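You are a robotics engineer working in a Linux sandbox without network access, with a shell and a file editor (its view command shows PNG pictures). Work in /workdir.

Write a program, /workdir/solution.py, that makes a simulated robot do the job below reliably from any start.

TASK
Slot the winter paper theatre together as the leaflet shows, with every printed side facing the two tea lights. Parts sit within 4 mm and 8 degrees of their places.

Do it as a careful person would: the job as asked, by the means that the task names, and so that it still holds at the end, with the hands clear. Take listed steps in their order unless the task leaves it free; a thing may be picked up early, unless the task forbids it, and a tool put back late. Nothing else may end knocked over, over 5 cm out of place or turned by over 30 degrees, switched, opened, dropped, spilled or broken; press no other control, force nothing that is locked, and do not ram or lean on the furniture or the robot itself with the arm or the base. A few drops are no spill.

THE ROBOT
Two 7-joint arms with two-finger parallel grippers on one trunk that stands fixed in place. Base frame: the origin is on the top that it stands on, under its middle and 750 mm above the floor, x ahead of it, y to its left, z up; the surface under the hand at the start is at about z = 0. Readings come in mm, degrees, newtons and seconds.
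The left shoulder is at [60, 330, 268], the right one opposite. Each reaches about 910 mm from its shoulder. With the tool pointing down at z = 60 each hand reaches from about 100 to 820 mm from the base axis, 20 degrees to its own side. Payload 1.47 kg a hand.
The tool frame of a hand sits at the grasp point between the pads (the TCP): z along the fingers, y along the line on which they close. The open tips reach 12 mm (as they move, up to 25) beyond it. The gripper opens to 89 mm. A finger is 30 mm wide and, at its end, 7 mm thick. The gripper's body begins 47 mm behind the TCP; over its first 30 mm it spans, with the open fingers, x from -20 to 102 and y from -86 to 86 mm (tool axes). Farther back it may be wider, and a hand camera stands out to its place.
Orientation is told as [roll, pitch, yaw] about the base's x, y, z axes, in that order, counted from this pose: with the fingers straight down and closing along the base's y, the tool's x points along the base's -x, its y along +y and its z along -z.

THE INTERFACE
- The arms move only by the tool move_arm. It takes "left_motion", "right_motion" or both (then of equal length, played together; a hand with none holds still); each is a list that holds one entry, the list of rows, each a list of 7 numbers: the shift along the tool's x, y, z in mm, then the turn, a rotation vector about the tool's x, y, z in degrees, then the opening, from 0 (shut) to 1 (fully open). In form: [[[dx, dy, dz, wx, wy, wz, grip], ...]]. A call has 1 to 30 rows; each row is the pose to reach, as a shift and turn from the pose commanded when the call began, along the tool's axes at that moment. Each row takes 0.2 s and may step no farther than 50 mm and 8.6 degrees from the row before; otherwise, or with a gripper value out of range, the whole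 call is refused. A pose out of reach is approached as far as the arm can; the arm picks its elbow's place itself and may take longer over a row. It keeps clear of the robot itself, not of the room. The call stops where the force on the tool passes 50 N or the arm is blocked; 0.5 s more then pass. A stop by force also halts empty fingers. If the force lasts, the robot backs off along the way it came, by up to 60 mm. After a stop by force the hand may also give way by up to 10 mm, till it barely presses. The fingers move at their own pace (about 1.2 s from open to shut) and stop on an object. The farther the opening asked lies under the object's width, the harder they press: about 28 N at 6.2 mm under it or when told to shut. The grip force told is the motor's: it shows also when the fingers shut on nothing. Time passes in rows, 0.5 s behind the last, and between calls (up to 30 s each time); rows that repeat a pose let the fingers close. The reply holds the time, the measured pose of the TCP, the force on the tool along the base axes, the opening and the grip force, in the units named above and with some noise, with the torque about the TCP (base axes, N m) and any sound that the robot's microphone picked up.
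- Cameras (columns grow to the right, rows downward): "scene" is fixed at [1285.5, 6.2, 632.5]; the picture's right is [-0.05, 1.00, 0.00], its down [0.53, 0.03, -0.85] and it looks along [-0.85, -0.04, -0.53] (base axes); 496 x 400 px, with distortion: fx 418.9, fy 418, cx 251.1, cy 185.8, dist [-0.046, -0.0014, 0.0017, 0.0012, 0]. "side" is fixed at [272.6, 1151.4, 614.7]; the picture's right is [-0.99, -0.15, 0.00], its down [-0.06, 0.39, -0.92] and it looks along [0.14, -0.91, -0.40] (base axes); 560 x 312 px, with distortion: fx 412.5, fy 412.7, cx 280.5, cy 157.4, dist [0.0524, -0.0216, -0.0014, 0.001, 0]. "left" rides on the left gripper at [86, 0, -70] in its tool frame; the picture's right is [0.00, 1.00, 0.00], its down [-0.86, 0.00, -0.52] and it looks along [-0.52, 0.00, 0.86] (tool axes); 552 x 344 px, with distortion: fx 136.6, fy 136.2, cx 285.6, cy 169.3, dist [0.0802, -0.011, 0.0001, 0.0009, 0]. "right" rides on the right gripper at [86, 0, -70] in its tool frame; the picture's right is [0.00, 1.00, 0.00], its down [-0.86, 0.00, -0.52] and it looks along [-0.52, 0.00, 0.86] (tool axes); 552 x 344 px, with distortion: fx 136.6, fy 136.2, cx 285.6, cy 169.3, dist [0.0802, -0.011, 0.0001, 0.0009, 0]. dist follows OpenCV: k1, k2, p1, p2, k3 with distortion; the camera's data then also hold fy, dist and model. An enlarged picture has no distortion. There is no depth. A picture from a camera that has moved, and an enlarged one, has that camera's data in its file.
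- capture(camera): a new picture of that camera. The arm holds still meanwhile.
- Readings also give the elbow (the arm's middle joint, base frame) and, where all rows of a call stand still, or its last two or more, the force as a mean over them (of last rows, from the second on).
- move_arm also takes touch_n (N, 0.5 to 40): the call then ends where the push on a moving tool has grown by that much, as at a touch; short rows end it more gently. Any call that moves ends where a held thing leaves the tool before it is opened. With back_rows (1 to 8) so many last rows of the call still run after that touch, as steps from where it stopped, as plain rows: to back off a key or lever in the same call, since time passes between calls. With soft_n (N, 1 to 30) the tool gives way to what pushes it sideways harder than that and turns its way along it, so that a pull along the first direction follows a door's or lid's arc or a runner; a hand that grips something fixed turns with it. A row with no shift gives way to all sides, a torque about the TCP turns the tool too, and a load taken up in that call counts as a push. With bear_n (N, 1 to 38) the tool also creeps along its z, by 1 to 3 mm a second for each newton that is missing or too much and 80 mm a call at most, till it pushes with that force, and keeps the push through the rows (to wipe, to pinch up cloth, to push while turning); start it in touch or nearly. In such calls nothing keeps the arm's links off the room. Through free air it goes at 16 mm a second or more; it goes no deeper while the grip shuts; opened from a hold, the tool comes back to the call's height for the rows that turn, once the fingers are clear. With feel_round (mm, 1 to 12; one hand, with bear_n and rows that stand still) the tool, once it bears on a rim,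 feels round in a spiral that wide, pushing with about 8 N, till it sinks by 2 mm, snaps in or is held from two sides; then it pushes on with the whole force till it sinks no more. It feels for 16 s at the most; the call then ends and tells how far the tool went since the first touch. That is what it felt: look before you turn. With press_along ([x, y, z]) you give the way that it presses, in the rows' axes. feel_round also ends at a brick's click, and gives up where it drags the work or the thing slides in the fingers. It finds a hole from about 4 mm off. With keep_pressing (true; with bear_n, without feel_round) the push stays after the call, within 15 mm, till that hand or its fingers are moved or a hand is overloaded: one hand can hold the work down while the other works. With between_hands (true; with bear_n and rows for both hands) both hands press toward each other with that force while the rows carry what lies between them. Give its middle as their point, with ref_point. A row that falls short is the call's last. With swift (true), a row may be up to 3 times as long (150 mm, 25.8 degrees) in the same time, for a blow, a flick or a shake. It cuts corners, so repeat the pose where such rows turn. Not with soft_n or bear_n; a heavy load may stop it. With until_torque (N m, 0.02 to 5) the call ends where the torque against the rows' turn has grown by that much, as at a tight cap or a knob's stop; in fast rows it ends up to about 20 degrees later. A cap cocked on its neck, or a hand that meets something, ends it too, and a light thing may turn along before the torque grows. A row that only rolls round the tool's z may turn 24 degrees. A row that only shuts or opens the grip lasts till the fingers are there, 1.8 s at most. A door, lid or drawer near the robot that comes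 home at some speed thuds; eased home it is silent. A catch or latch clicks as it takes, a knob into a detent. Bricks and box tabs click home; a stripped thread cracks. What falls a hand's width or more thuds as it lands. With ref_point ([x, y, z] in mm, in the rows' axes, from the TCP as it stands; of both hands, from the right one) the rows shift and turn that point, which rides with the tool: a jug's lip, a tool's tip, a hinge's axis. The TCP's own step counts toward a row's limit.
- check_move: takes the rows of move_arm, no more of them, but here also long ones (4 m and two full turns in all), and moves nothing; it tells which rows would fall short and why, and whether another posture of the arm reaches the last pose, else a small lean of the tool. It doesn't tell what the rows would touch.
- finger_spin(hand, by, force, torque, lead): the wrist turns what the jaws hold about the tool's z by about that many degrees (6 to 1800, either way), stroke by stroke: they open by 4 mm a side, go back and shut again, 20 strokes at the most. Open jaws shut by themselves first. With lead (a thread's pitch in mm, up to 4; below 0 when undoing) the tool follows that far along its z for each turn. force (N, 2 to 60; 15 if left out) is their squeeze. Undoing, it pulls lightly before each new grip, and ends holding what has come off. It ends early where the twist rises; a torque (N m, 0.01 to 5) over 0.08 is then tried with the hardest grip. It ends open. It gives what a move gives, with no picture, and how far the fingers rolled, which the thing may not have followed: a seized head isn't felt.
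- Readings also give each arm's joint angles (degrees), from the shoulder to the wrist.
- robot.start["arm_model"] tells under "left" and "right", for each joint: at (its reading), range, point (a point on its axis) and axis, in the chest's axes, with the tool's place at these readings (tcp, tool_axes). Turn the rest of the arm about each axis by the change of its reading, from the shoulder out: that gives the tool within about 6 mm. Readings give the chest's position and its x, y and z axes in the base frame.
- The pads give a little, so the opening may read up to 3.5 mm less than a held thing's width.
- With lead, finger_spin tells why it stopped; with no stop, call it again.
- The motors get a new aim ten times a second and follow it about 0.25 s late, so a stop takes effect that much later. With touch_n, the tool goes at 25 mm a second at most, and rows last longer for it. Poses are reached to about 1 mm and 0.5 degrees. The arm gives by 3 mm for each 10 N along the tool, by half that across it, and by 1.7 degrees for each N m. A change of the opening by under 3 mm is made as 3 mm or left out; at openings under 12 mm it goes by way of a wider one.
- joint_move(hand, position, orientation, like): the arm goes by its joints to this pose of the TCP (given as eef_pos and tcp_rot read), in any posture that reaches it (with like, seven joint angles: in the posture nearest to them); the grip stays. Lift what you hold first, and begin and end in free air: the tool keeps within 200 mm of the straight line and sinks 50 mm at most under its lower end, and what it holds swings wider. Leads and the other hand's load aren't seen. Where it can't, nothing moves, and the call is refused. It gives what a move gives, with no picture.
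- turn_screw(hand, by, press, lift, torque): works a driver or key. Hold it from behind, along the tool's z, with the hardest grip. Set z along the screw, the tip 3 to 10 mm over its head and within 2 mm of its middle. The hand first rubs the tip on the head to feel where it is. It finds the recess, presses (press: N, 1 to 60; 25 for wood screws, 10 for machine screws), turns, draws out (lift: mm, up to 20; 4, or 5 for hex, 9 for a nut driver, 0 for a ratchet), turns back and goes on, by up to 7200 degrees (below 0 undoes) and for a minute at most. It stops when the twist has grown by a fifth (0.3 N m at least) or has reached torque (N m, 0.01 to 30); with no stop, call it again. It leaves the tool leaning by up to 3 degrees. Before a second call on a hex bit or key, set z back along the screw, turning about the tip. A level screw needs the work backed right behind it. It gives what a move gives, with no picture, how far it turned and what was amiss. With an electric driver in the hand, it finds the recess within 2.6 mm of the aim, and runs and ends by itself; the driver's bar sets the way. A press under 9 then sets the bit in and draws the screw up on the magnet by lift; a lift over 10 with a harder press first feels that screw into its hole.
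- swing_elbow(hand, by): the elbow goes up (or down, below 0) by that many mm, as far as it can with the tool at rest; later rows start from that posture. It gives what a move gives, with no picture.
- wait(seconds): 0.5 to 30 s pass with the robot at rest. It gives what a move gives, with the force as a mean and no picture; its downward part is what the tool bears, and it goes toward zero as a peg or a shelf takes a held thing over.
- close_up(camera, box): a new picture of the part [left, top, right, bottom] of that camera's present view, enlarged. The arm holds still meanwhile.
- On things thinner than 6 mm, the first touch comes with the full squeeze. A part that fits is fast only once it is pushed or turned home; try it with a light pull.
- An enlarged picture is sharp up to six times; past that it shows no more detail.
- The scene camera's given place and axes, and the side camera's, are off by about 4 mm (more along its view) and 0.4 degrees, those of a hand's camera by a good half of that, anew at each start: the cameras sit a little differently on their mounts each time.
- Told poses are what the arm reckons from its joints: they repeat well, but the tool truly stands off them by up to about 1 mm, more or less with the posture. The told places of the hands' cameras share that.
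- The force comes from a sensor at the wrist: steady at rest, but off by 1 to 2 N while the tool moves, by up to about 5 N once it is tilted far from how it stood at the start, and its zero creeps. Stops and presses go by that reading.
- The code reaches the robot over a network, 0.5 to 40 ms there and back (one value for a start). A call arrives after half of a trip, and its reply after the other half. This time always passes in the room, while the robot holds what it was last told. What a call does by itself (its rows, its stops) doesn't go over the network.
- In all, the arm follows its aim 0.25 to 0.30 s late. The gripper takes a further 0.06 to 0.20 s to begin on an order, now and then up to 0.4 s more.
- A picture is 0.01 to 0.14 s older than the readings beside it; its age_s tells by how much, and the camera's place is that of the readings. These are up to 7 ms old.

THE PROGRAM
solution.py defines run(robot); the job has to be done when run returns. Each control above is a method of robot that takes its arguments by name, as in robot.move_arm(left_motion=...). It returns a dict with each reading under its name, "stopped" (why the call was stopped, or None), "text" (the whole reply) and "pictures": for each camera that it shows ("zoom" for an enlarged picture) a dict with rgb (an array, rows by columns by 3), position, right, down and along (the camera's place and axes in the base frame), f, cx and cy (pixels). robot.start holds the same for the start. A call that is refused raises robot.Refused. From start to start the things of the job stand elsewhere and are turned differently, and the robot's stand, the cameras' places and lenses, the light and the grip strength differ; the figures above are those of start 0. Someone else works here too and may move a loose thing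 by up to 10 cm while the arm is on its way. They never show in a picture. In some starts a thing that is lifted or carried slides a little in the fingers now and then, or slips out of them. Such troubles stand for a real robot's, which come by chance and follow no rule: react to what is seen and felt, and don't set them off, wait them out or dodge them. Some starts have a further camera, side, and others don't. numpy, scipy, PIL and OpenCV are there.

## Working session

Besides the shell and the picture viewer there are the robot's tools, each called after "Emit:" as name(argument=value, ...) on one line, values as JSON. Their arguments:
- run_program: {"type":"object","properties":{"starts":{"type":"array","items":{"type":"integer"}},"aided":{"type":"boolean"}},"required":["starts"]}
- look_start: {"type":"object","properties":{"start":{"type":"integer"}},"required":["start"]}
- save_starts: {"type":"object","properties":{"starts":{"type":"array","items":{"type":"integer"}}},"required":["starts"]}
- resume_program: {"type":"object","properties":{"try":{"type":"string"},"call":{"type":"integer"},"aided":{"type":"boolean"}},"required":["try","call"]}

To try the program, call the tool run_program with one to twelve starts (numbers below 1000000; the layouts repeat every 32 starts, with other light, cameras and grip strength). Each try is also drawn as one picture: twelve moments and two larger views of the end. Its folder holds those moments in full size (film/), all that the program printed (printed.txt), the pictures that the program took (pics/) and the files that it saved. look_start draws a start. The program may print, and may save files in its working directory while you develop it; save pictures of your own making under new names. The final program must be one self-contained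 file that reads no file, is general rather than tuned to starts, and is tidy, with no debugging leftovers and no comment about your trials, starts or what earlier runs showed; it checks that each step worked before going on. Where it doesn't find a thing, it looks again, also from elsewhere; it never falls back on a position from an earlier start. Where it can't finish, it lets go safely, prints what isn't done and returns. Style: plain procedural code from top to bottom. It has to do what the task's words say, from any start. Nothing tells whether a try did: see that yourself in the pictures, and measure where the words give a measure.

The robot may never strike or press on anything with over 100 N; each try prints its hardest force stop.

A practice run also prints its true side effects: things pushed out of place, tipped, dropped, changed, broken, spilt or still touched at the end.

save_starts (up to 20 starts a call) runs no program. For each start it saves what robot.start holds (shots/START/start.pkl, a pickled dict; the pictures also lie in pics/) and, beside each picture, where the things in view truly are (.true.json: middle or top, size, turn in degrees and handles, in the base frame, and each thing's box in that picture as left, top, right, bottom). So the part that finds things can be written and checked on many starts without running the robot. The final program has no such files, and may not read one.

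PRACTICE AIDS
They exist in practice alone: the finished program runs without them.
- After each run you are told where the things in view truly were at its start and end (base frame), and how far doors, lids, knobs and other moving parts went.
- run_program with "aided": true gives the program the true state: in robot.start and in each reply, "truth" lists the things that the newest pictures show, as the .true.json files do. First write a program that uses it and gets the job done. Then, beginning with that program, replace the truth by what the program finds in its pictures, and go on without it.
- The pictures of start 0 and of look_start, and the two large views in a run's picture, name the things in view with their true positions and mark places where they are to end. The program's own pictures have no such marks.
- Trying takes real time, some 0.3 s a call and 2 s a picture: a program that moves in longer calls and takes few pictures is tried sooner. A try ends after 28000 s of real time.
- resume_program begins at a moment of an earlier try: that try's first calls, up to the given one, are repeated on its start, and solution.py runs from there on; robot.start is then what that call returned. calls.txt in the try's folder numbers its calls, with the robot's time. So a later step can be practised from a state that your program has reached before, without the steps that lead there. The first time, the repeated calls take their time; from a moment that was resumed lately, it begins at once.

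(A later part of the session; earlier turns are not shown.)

```bash
cd /workdir && ls && wc -l src/*.py && cat build.sh && cat src/64_recover.py
```

```text
__pycache__
build.sh
dev
mont.py
pics
runs
shots
solution.py
src
start0
truth.py
v
    25 src/10_head.py
    90 src/20_geom.py
    40 src/22_kit.py
    71 src/23_shapes.py
    76 src/25_look.py
    42 src/30_find.py
   103 src/32_fit.py
   114 src/40_arm.py
   240 src/50_move.py
   310 src/55_see.py
   238 src/57_loose.py
    63 src/58_light.py
   114 src/60_plan.py
   141 src/62_handle.py
   351 src/64_recover.py
    78 src/65_stage.py
   130 src/66_job.py
  2226 total
#!/bin/bash
cd /workdir
if [ "$1" = final ]; then cat src/*.py | grep -v '# debug$' > solution.py; else cat src/*.py dev/debug.py $1 > solution.py; fi
python -m py_compile solution.py && wc -l solution.py


# ---------------------------------------------------------------- a part that has slid in the fingers or fallen

def meet(name, poses):
    """Brings the held card and the other hand together in free air, that hand at one of these poses in the card's
    frame, the tools leaning toward each other; tells which pose it is, or None."""
    hand, held = state["parts"][name]
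    places = grid((320, 420, 520), span(250, 125), (200, 280), (-30, 0, 30), (0, -25), (-20, 0, 20))
    trays = np.array([at(state["poses"][rack], [*tray[:2], 0]) for rack, tray in TRAYS.items()])
    to_tray = norm(places[:, None, :2] - trays[:, :2], axis=2).min(1)
    to_stage = norm(places[:, :2] - state["poses"]["stage"][:2, 3], axis=1)
    costs = (places[:, 2] + norm(places[:, 3:], axis=1) + np.maximum(to_tray, 70) - np.minimum(to_stage, 200)) / 10
    for number, far in enumerate(poses):
        ways = {hand: held[2, :3], other(hand): far[:3, 2]}
        half = np.arccos(np.clip(ways[hand] @ far[:3, 2], -1, 1)) / 2
        turn, _ = Rotation.align_vectors([[0, side * np.sin(half), -np.cos(half)] for side in (-1, 1)],
                                         [ways[each] for each in HANDS])
        centred = twist([0, 0, 0, *turn.as_rotvec(degrees=True)]) @ pose(z=-CARDS[name]["height"] / 2)
        frames = np.array([pose(*place) @ centred for place in places])
        rooms = np.min([comfort(hand, raised(frames @ inv(held), -25), grip_width(hand)),
                        comfort(other(hand), raised(frames @ far, -25), 20),
                        [box_gap(part_boxes(name, frame), standing_boxes() + fixed_boxes()) for frame in frames]], 0)
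        for best in np.argsort(costs - np.minimum(rooms, 45))[:3]:
            print("   meet", number, places[best], round(rooms[best]))  # debug
            if rooms[best] > 20 and bring(hand, frames[best] @ inv(held)) and travel(other(hand), frames[best] @ far):
                return number
    return None


def slanted(pads, frame, slant):
    """The pose of a card that is pinched edge to edge, turned so that its normal has that share along the line on
    which the pads close."""
    normal = pads[:3, :3].T @ frame[:3, 1]
    wanted = normal * [1, 0, 1] / norm(normal[::2]) * np.sqrt(1 - slant ** 2) + [0, slant, 0]
    return pads @ twist([0, 0, 0, *np.degrees(np.cross(normal, wanted))]) @ inv(pads) @ frame


def measure_held(name):
    """Corrects how the card lies in the fingers. The other hand's camera shows that, with the hand's own where the
    card is pinched by its edges. The jaws leave it free to swing round the pads, and to have been mistaken for its
    other side."""
    hand, before = state["parts"][name][0], state["parts"][name]
    pinched, pads = grip_width(hand) > 6, tool_pose(hand) @ pose(z=15)
    views = [look(each, surroundings(name)) for each in (HANDS if pinched else [other(hand)])]
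    frames = [pads @ pose(pitch=swing) @ inv(pads) @ part_pose(name) for swing in span(36, 4)]
    squared = np.r_[0, 0, 0, np.cross([0, 1, 0], before[1][1, :3])]
    free = np.eye(6) - np.outer(squared, squared) if pinched else ALONG_PADS
    for margin, size in ((14, 9), (4, 2.5)):
        sightings = [held_sighting(view, name, margin) for view in views]
        frame = refit(sightings, name, frames, size, free)
        frames = [slanted(pads, frame, before[1][1, 1]) if pinched else frame] * 6
        state["parts"][name] = (hand, inv(tool_pose(hand)) @ frames[0])
    turned = refit(sightings, name, flipped(name, np.array(frames[:1]))[1:].repeat(2, 0), 2.5, ALONG_PADS)
    supports = [support_for(sightings, name, frame) + 0.3 * max(print_match(sightings, name, frame[None])[0], 0)
                for frame in (frames[0], turned)]
    print("   held", untwist(inv(tool_pose(hand) @ before[1]) @ frames[0]).round(1), np.round(supports, 2)); show(sightings, name, frames[0], "held", before=before)  # debug
    if supports[1] > supports[0] + 0.025:
        state["parts"][name] = (hand, inv(tool_pose(hand)) @ turned)
    if max(supports) < SURE:
        state["parts"][name] = before


def inspect(name):
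    """Has the other hand's camera look at the held card along the line on which the fingers close, from behind."""
    hand, held = state["parts"][name]
    turn = inv(held)
    turn[:3, 3] = 0, 0, CARDS[name]["height"] / 2
    poses = [turn @ pose(roll=side) @ pose(yaw=roll) @ pose(-60, 0, -110)
             for side in (-90, 90) for roll in (0, 180, 90, -90)]
    set_grip(other(hand), 20)
    if meet(name, [each for each in poses if each[1, 2] < 0.7]) is not None:
        measure_held(name)


def room_beside(grasps, holding, width):
    """The room that a hand has to take a card in each of these grasps, beside the one that holds it."""
    boxes = hand_boxes(holding, width + 6)
    return np.array([3 * min(box_gap(hand_boxes(grasp @ pose(z=-back), 18), boxes) for back in (0, 40)) - 8
                     for grasp in grasps])


def room_above(name, holding, width):
    """The room that a grasp leaves for the other hand to take the card from above."""
    ways = grid((CARDS[name]["grip"], CARDS[name]["height"] - 10), (0, 180), (-30, 0, 30))
    rooms = room_beside([finger_pose(0, *way, 3) for way in ways], holding, width)
    return (np.minimum(rooms, 24) - 8 * (ways[:, 0] != ways[0, 0]) - np.abs(ways[:, 2]) / 6).max()


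def times_tried(grasp, tried):
    return sum(norm((grasp - each)[:3, 3]) < 12 for each in tried)


def taking_grasps(name, tried):
    """The best grasps for the other hand to take the held card in: so that it can set it down, or else so that it
    can pass it back."""
    giver, held = state["parts"][name]
    grasps, costs = face_grasps(name)
    rooms, leans = room_beside(grasps, inv(held), grip_width(giver)), np.array([lean_of(grasp) for grasp in grasps])
    costs = costs + [4 * times_tried(grasp, tried) for grasp in grasps]
    usable = (rooms > 0) & (leans < 35)
    if usable.any():
        taking = rooms[None, usable, None]
        _, (scores,) = best_carry(name, [other(giver)], grasps[usable], (costs + leans / 3)[usable], taking)
        if scores.max() > 0:
            return grasps[usable][np.argsort(-scores)[:6]]
    usable = (rooms > 0) & (leans < 125)
    usable[np.flatnonzero(usable)[np.argsort(costs[usable])[60:]]] = False
    usable |= (rooms > 0) & (costs < 5) & (CARDS[name]["width"] < 60)
    scores = np.minimum(rooms[usable], [room_above(name, grasp, 3) for grasp in grasps[usable]]) - 2 * costs[usable]
    return grasps[usable][np.argsort(-scores)[:6]]


def hand_over(name, tried):
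    """Passes the card to the other hand, and looks how it lies in the hand that has it in the end."""
    giver, grasps = state["parts"][name][0], taking_grasps(name, tried)
    taker, pinched = other(giver), grip_width(giver) > 6
    set_grip(taker, 18)
    number = meet(name, grasps @ pose(z=-55))
    if number is None:
        raise Unfinished(f"the {name} cannot be passed to the other hand")
    grasp = grasps[number]
    print("   hand over", giver, "to", taker, untwist(grasp @ DOWN).round())  # debug
    if pinched:
        measure_held(name)
    target = pose(*-tool_pose(giver)[:3, 2] * pinched) @ part_pose(name) @ grasp
    if norm(untwist(inv(tool_pose(taker)) @ target)[3:]) > 30:
        return
    glide(taker, target @ pose(z=-55), 5)
    if not glide(taker, target, 3, touch_n=3):
        with suppress(Dropped):
            set_grip(taker, 0)
    print("   taken", grip_width(taker), state["reading"][taker + "_wrist_force"])  # debug
    if holds(taker) and grip_width(taker) < 5:
        note_held(name, taker, grasp)
    else:
        tried.append(grasp)
    leaving = other(state["parts"][name][0])
    set_grip(leaving, grip_width(leaving) + 11)
    glide(leaving, tool_pose(leaving) @ pose(z=-60), 8)
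    inspect(name)


def settled(name, frame):
    """The card's pose, laid flat on the ground if it is nearly so."""
    middle, up = at(frame, [0, 0, CARDS[name]["height"] / 2]), frame[:3, 1] * np.sign(frame[2, 1])
    if up[2] < np.cos(np.radians(3)) or abs(middle[2] - 1.5 - ground_under(middle)) > 2:
        return frame
    level = twist([*middle[:2], ground_under(middle) + 1.5, *np.degrees(np.cross(up, [0, 0, 1]))])
    return level @ pose(*-middle) @ frame


def search_card(name):
    """Looks for a card round where it was last, wider and wider, and notes where it is; the sightings that show it.
    Where no one search is sure, all their views together may still bear out one of their poses."""
    spot, seen, frames = middle_of(name), [], []
    places = resting_places(name) + [("stage", CARDS[name]["on_stage"] @ turn) for turn in turns_of(name)]
    seats = np.array([state["poses"][support] @ local for support, local in places])
    for turn, reach in SEARCHES:
        sightings = [sighting(view, name) for view in views_from_all_sides(spot, reach, turn)]
        frame = find_card(sightings, name, spot, reach, seats)
        print("   found", name, untwist(frame).round(), round(support_for(sightings, name, frame), 2), len(sightings)); show(sightings, name, frame, "found")  # debug
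        if support_for(sightings, name, frame) > SURE:
            break
        seen, frames = seen + sightings, frames + [frame]
    else:
        sightings, frame = seen, refit(seen, name, frames, 2.5)
        print("   pooled", name, untwist(frame).round(), round(support_for(sightings, name, frame), 2))  # debug
        if support_for(sightings, name, frame) < SURE / 3:
            raise Unfinished(f"the {name} cannot be found")
    misses = np.array([untwist(inv(seat) @ frame) for seat in seats])
    seated = (norm(misses[:, :3], axis=1) < 2.5) & (norm(misses[:, 3:], axis=1) < 7)
    set_loose(name, settled(name, frame))
    if seated.any():
        state["parts"][name] = places[seated.argmax()]
    return sightings


def levelled(name, grasp, width):
    """A pinch as it is and, where the card lies askew, with the jaws level and as deep as its lower edge."""
    slope = np.arcsin((part_pose(name) @ grasp)[2, 1])
    if not 7 < np.degrees(abs(slope)) < 35:
        return [(grasp, width)]
    across = width * np.cos(slope) + 3 * abs(np.sin(slope))
    middle = grasp @ pose(z=tip_reach(width), roll=np.degrees(slope))
    return [(grasp, width), (middle @ pose(z=width / 2 * abs(np.sin(slope)) - tip_reach(across)), across)]


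def loose_grasps(name):
    """The ways to pick up a loose card: each as the grasp, the width held, the opening to come with, and a cost."""
    ways = [(grasp, 3, opening, cost + min(lean_of(grasp), 45) / 8 + (opening < 16) * 3)
            for grasp, cost in zip(*face_grasps(name)) for opening in (16, 10)]
    spares = (24, 18) if name == "night sky" else (10, 6)
    for rank, (x, z, angle, width) in enumerate(PINCHES[name]):
        for roll, yaw, tilt in grid((-90, 90), (-90, 90), (0, -15, 15)):
            square = pose(x, 0, z, pitch=-angle) @ pose(roll=roll) @ finger_pose(0, -1.5, yaw, tilt, width)
            low_side = 10 * np.sign(square[1, 0] * square[1, 2])
            lowest = at(square, grid([low_side], [1.5 - width / 2, width / 2 - 1.5], [24]))
            if not tilt or depth_inside(name, lowest).min() > 0:
                ways += [(grasp, across, across + spare, 8 + rank / 2 + abs(tilt) / 4 + 3 * narrow + 4 * askew)
                         for askew, (grasp, across) in enumerate(levelled(name, square, width))
                         for narrow, spare in enumerate(spares)]
    return ways


def ways_out(name, rim, floor):
    """The shifts over the floor that give a card with that rim the most room."""
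    middle = middle_of(name)
    walls = np.array([each for each in standing_boxes(name) + low_boxes() + fixed_boxes() if top_of(each) > floor + 1])
    nearest = min((state["poses"][thing] for thing in ("stage", *PLATES)), key=lambda each: norm(each[:3, 3] - middle))
    ways = at(pose(yaw=yaw_of(nearest)), np.concatenate([ring(length, 0, 24) for length in (20, 35, 50, 70, 95)]))
    gaps = distances_to(walls, rim * [1, 1, 0] + [0, 0, floor + 1.5] + ways[:, None])
    rooms = np.minimum((gaps - [40 * (top_of(each) > floor + 55) for each in walls]).min(2), 24)
    scores = rooms.min(1) + rooms.mean(1) - norm(ways, axis=1) / 10 - (norm(middle + ways, axis=1) - norm(middle)) / 12
    walls[:, 3, :3] = np.maximum(walls[:, 3, :3] - 1, 1.5)
    paths = ways[:, None, None] * np.linspace(0, 1, 25)[:, None, None]
    touching = np.array([(distances_to(walls, rim + path).min(2) == 0).sum(1) for path in paths])
    free = (touching.max(1) <= touching[:, 0]) & [ground_under(middle + way) == floor for way in ways]
    return ways[free][np.argsort(-scores[free])[:8]]


def shoving_poses(name, way, floor):
    """Where the shut finger tips can start to slide a card that way: behind its edge, or on its face. Each as the
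    tool's pose, whether it pushes the edge, and a cost."""
    inner = card_edges(name, 8, 80)[2]
    spot = inner[(np.minimum(depth_inside(name, inner), 8) - norm(inner - inner.mean(0), axis=1) / 20).argmax()]
    options = [(pose(*at(part_pose(name), spot), yaw) @ finger_pose(0, 1.5, 0, tilt, 0), False, 20 + abs(tilt) / 3)
               for yaw in range(0, 360, 30) for tilt in (0, -15, 15)]
    track = pose(*at(part_pose(name), inner.mean(0))[:2], floor, np.degrees(np.arctan2(way[1], way[0])))
    rim = at(inv(track) @ part_pose(name), card_edges(name, 1, 300)[0])
    for yaw, length, width in ((90, 11, 19), (270, 11, 19), (0, 19, 11), (180, 19, 11)):
        for aside in (0, -3, 3):
            start = track @ pose(rim[np.abs(rim[:, 1] - aside) < width, 0].min(initial=0) - length, aside)
            if ground_under(start[:3, 3]) == floor:
                options.append((start @ finger_pose(0, 1.5, yaw, 0, 0), True, length / 2 + abs(aside) - 5))
    return options


def shove(name):
    """Slides a card that lies hemmed in to where there is more room; tells if there is such a place."""
    rim = at(part_pose(name), card_edges(name, 1, 80)[0])
    floor, options = ground_under(rim[rim[:, 2].argmin()]), []
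    for rank, way in enumerate(ways_out(name, rim, floor)):
        starts = shoving_poses(name, way, floor)
        tools = np.array([tool for tool, _, _ in starts])
        for hand in HANDS:
            rooms = np.min([comfort(hand, pose(*way * share) @ tools, 0, rise, name=name)
                            for share, rise in ((0, 80), (0.5, 0), (1, 80))], 0)
            options += [(min(room, 20) - cost - 2 * rank, hand, way, tool, pushes)
                        for room, (tool, pushes, cost) in zip(rooms, starts) if room > 0]
    if not options:
        return False
    _, hand, way, tool, pushes = max(options, key=lambda option: option[0])
    print("   shove", name, way.round(), hand, pushes, round(_), len(options))  # debug
    set_grip(hand, 0)
    if bring(hand, raised(tool, 90)):
        if not glide(hand, raised(tool, 7), 5, touch_n=4):
            glide(hand, raised(tool, -5), 0.8, touch_n=2)
            print("   touched", (tool_pose(hand) - tool)[2, 3].round(1))  # debug
            if pushes:
                glide(hand, raised(tool_pose(hand), 1.5))
                glide(hand, pose(*way * (1 + 4 / norm(way))) @ tool_pose(hand), 4, touch_n=4)
            else:
                glide(hand, pose(*way) @ tool_pose(hand), 4, bear_n=3, press_along=(-tool_pose(hand)[2, :3]).tolist())
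            print("   shoved", (tool_pose(hand) - tool)[:3, 3].round(1))  # debug
        lift(hand, 90)
    note_lost(name)
    return True


def pick_up(name, sightings, tried):
    """Picks up a loose card by its faces or, where it lies flat, by its edges, and not where it has been tried."""
    frame, options = part_pose(name), []
    ways = [way for way in loose_grasps(name) if (frame @ way[0])[2, 2] < -0.4]
    tools = np.array([frame @ grasp @ pose(z=-3 * (width > 3)) for grasp, width, _, _ in ways])
    held_widths, openings = np.array([way[1:3] for way in ways]).T
    for hand in HANDS:
        rooms = np.min([comfort(hand, tools @ pose(z=-back), widths, rise, part_boxes(name, frame), name)
                        for back, widths, rise in ((0, openings, 80), (45, openings, 80), (0, held_widths, 0))], 0)
        options += [(min(room, 16) + min(room, 90) / 100 - way[3] - 8 * times_tried(way[0], tried), hand, way)
                    for room, way in zip(rooms, ways) if room > 0]
    options = [(merit + (12 if lean_of(way[0]) < 35 else max(room_above(name, *way[:2]), -4) / 2), hand, way)
               for merit, hand, way in sorted(options, key=lambda option: -option[0])[:80]]
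    merit, hand, way = max(options, key=lambda option: option[0], default=(-99, None, None))
    if merit < -6 and shove(name):
        return
    if not options:
        raise Unfinished(f"the {name} lies where no hand can take it")
    grasp, width, opening, _ = way
    print("   pick up", name, hand, round(merit), "of", len(options), untwist(grasp).round(), width, opening)  # debug
    tried.append(grasp)
    set_grip(hand, opening)
    before = frame @ grasp @ pose(z=-45)
    if bring(hand, raised(before, 80)) and not glide(hand, before, 5, touch_n=4):
        sightings = sightings + [sighting(look(hand, surroundings(name)), name)]
        set_loose(name, settled(name, refit(sightings, name, [frame] * 10, 2)))
        print("   close", untwist(inv(frame) @ part_pose(name)).round(1), round(support_for(sightings[-1:], name, part_pose(name)), 2)); show(sightings[-1:], name, part_pose(name), "close")  # debug
        target = part_pose(name) @ grasp
        glide(hand, target @ pose(z=-45), 5)
        if not glide(hand, target @ pose(z=-7), 4, touch_n=3):
            glide(hand, target @ pose(z=5 * (width > 3)), 0.6, touch_n=2)
        print("   reached", untwist(inv(target) @ tool_pose(hand)).round(1))  # debug
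        if (inv(target) @ tool_pose(hand))[2, 3] > -4:
            set_grip(hand, 0, max(tip_reach(width) - tip_reach(opening), 0))
            print("   shut", grip_width(hand))  # debug
            if holds(hand) and abs(grip_width(hand) - width) < 5:
                note_held(name, hand, grasp)
                lift(hand, 120)
                if width == 3:
                    inspect(name)
                return
        set_grip(hand, opening)
        glide(hand, target @ pose(z=-45), 5)
    lift(hand, 80)
    note_lost(name)


def stand_up(name):
    """Finds a tea light that may have tumbled. Unless it stands in its well, a hand takes it across its body and sets
    it on a rack's plate, so far upright that it tips onto its base. Tells if it was found."""
    if not search_fallen_light(name):
        return False
    well = LIGHTS[name]["on_stage"]
    if norm((state["poses"]["stage"] @ well - part_pose(name))[:2, 3]) < 4 and part_pose(name)[2, 2] > 0.9:
        state["parts"][name] = ("stage", well)
        return True
    leans = span(105, 7.5)
    tool = pose(z=tip_reach(37) - 4) @ DOWN
    grasps = np.array([pose(z=9, pitch=lean) @ tool for lean in leans])
    as_upright = np.array([pose(z=17, pitch=lean) @ tool for lean in np.clip(leans, -55, 55)])
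    taking = rooms_at(name, state["parts"][name], HANDS, grasps, True)
    place, table = best_carry(name, HANDS, as_upright, np.abs(leans) / 8, taking, False)
    print("   stand up", name, table.max().round(), leans[table.max(0).argmax()], taking.max().round(), place[0])  # debug
    if table.max() <= 0:
        raise Unfinished(f"the {name} lies where no hand can take it")
    number, best = np.unravel_index(table.argmax(), table.shape)
    hand, target = HANDS[number], part_pose(name) @ turns_of(name)[taking[number, best].argmax()] @ grasps[best]
    opening, holding, _ = LIGHTS[name]["jaws"]
    set_grip(hand, opening)
    arrived = bring(hand, raised(target, 70))
    note_lost(name)
    if arrived:
        if not glide(hand, target, 4, touch_n=4):
            set_grip(hand, holding)
        print("   gripped", grip_width(hand))  # debug
        if holds(hand):
            state["parts"][name] = (hand, inv(as_upright[best]))
        lift(hand, 70)
        if holds(hand):
            put(name, *place, 12)
    return True
```

```bash
cd /workdir; cat src/10_head.py src/20_geom.py
```

```text
"""Slots the winter paper theatre together in the order of its leaflet.

Lengths are in mm and angles in degrees. A pose is a 4 x 4 matrix in the base frame. A card's own frame has its
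origin in the middle of its lower edge, x along that edge, z up and the printed side toward -y. The front of the
stage, with the tea lights, is toward -y as well.
"""
from contextlib import suppress
from functools import cache
from itertools import cycle, islice

import cv2
import numpy as np
from numpy.linalg import inv, norm
from scipy.ndimage import gaussian_filter
from scipy.spatial.transform import Rotation

HANDS = ("left", "right")


class Unfinished(Exception):
    """Why the job cannot go on."""


class Dropped(Exception):
    """The part has left the fingers."""


# ---------------------------------------------------------------- poses and pictures

def pose(x=0.0, y=0.0, z=0.0, yaw=0.0, pitch=0.0, roll=0.0):
    result = np.eye(4)
    if yaw or pitch or roll:
        result[:3, :3] = Rotation.from_euler("xyz", [roll, pitch, yaw], degrees=True).as_matrix()
    result[:3, 3] = x, y, z
    return result


def twist(six):
    """The pose made of a shift and a rotation vector."""
    result = pose(*six[:3])
    result[:3, :3] = Rotation.from_rotvec(six[3:], degrees=True).as_matrix()
    return result


def untwist(frame):
    return np.r_[frame[:3, 3], Rotation.from_matrix(frame[:3, :3]).as_rotvec(degrees=True)]


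def yaw_of(frame):
    return np.degrees(np.arctan2(-frame[0, 1], frame[1, 1]))


def at(frame, points):
    return np.asarray(points, float) @ frame[:3, :3].T + frame[:3, 3]


def grid(*axes):
    return np.stack(np.meshgrid(*axes, indexing="ij"), -1).reshape(-1, len(axes)).astype(float)


def span(reach, step):
    return np.arange(-round(reach / step), round(reach / step) + 1) * step


def ring(radius, z, count):
    angles = np.arange(count) * 2 * np.pi / count
    return np.c_[radius * np.cos(angles), radius * np.sin(angles), np.full(count, z)]


def as_view(picture):
    """A picture together with its camera's pose (x right, y down, z along the view)."""
    frame = pose(*picture["position"])
    frame[:3, :3] = Rotation.from_matrix(np.c_[picture["right"], picture["down"], picture["along"]]).as_matrix()
    return {**picture, "pose": frame, "rgb": picture["rgb"].astype(np.float32)}


def project(view, points):
    """Pixel columns and rows of points; what lies behind the camera falls outside the picture."""
    to_camera = inv(view["pose"]).astype(np.float32)
    x, y, z = np.moveaxis(np.asarray(points, np.float32) @ to_camera[:3, :3].T + to_camera[:3, 3], -1, 0)
    ahead = z > 0.3 * np.abs(x) + 0.3 * np.abs(y)
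    x, y = x / np.where(ahead, z, 1), y / np.where(ahead, z, 1)
    if view.get("dist") is not None:
        square = np.minimum(x * x + y * y, 6)
        scale = 1 + square * (float(view["dist"][0]) + square * float(view["dist"][1]))
        x, y = x * scale, y * scale
    return (np.where(ahead, float(view["f"]) * x + float(view["cx"]), np.float32(-99)),
            float(view.get("fy", view["f"])) * y + float(view["cy"]))


def sample(view, image, points):
    """The values of an image of that view where the points show; zero outside it."""
    columns, rows = (a.reshape(-1, a.shape[-1]) for a in project(view, points))
    return cv2.remap(image, columns, rows, cv2.INTER_LINEAR).reshape(points.shape[:-1] + image.shape[2:])


def in_view(view, points):
    columns, rows = project(view, points)
    height, width = view["rgb"].shape[:2]
    return (columns > 2) & (columns < width - 3) & (rows > 2) & (rows < height - 3)


def placed(frame, shifts, points):
    """The points of a thing at `frame` after each of the shifts (x, y, yaw) in its own axes."""
    cos, sin = np.cos(np.radians(shifts[:, 2:])), np.sin(np.radians(shifts[:, 2:]))
    x, y, z = points.T
    moved = np.stack([shifts[:, :1] + cos * x - sin * y, shifts[:, 1:2] + sin * x + cos * y, z + 0 * cos], -1)
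    return at(frame, moved)


def best_shifts(score, shifts, count=1):
    """The shifts that score highest, and their scores."""
    scores = np.concatenate([score(shifts[i:i + 4000]) for i in range(0, len(shifts), 4000)])
    order = np.argsort(-scores)[:count]
    return shifts[order], scores[order]
```

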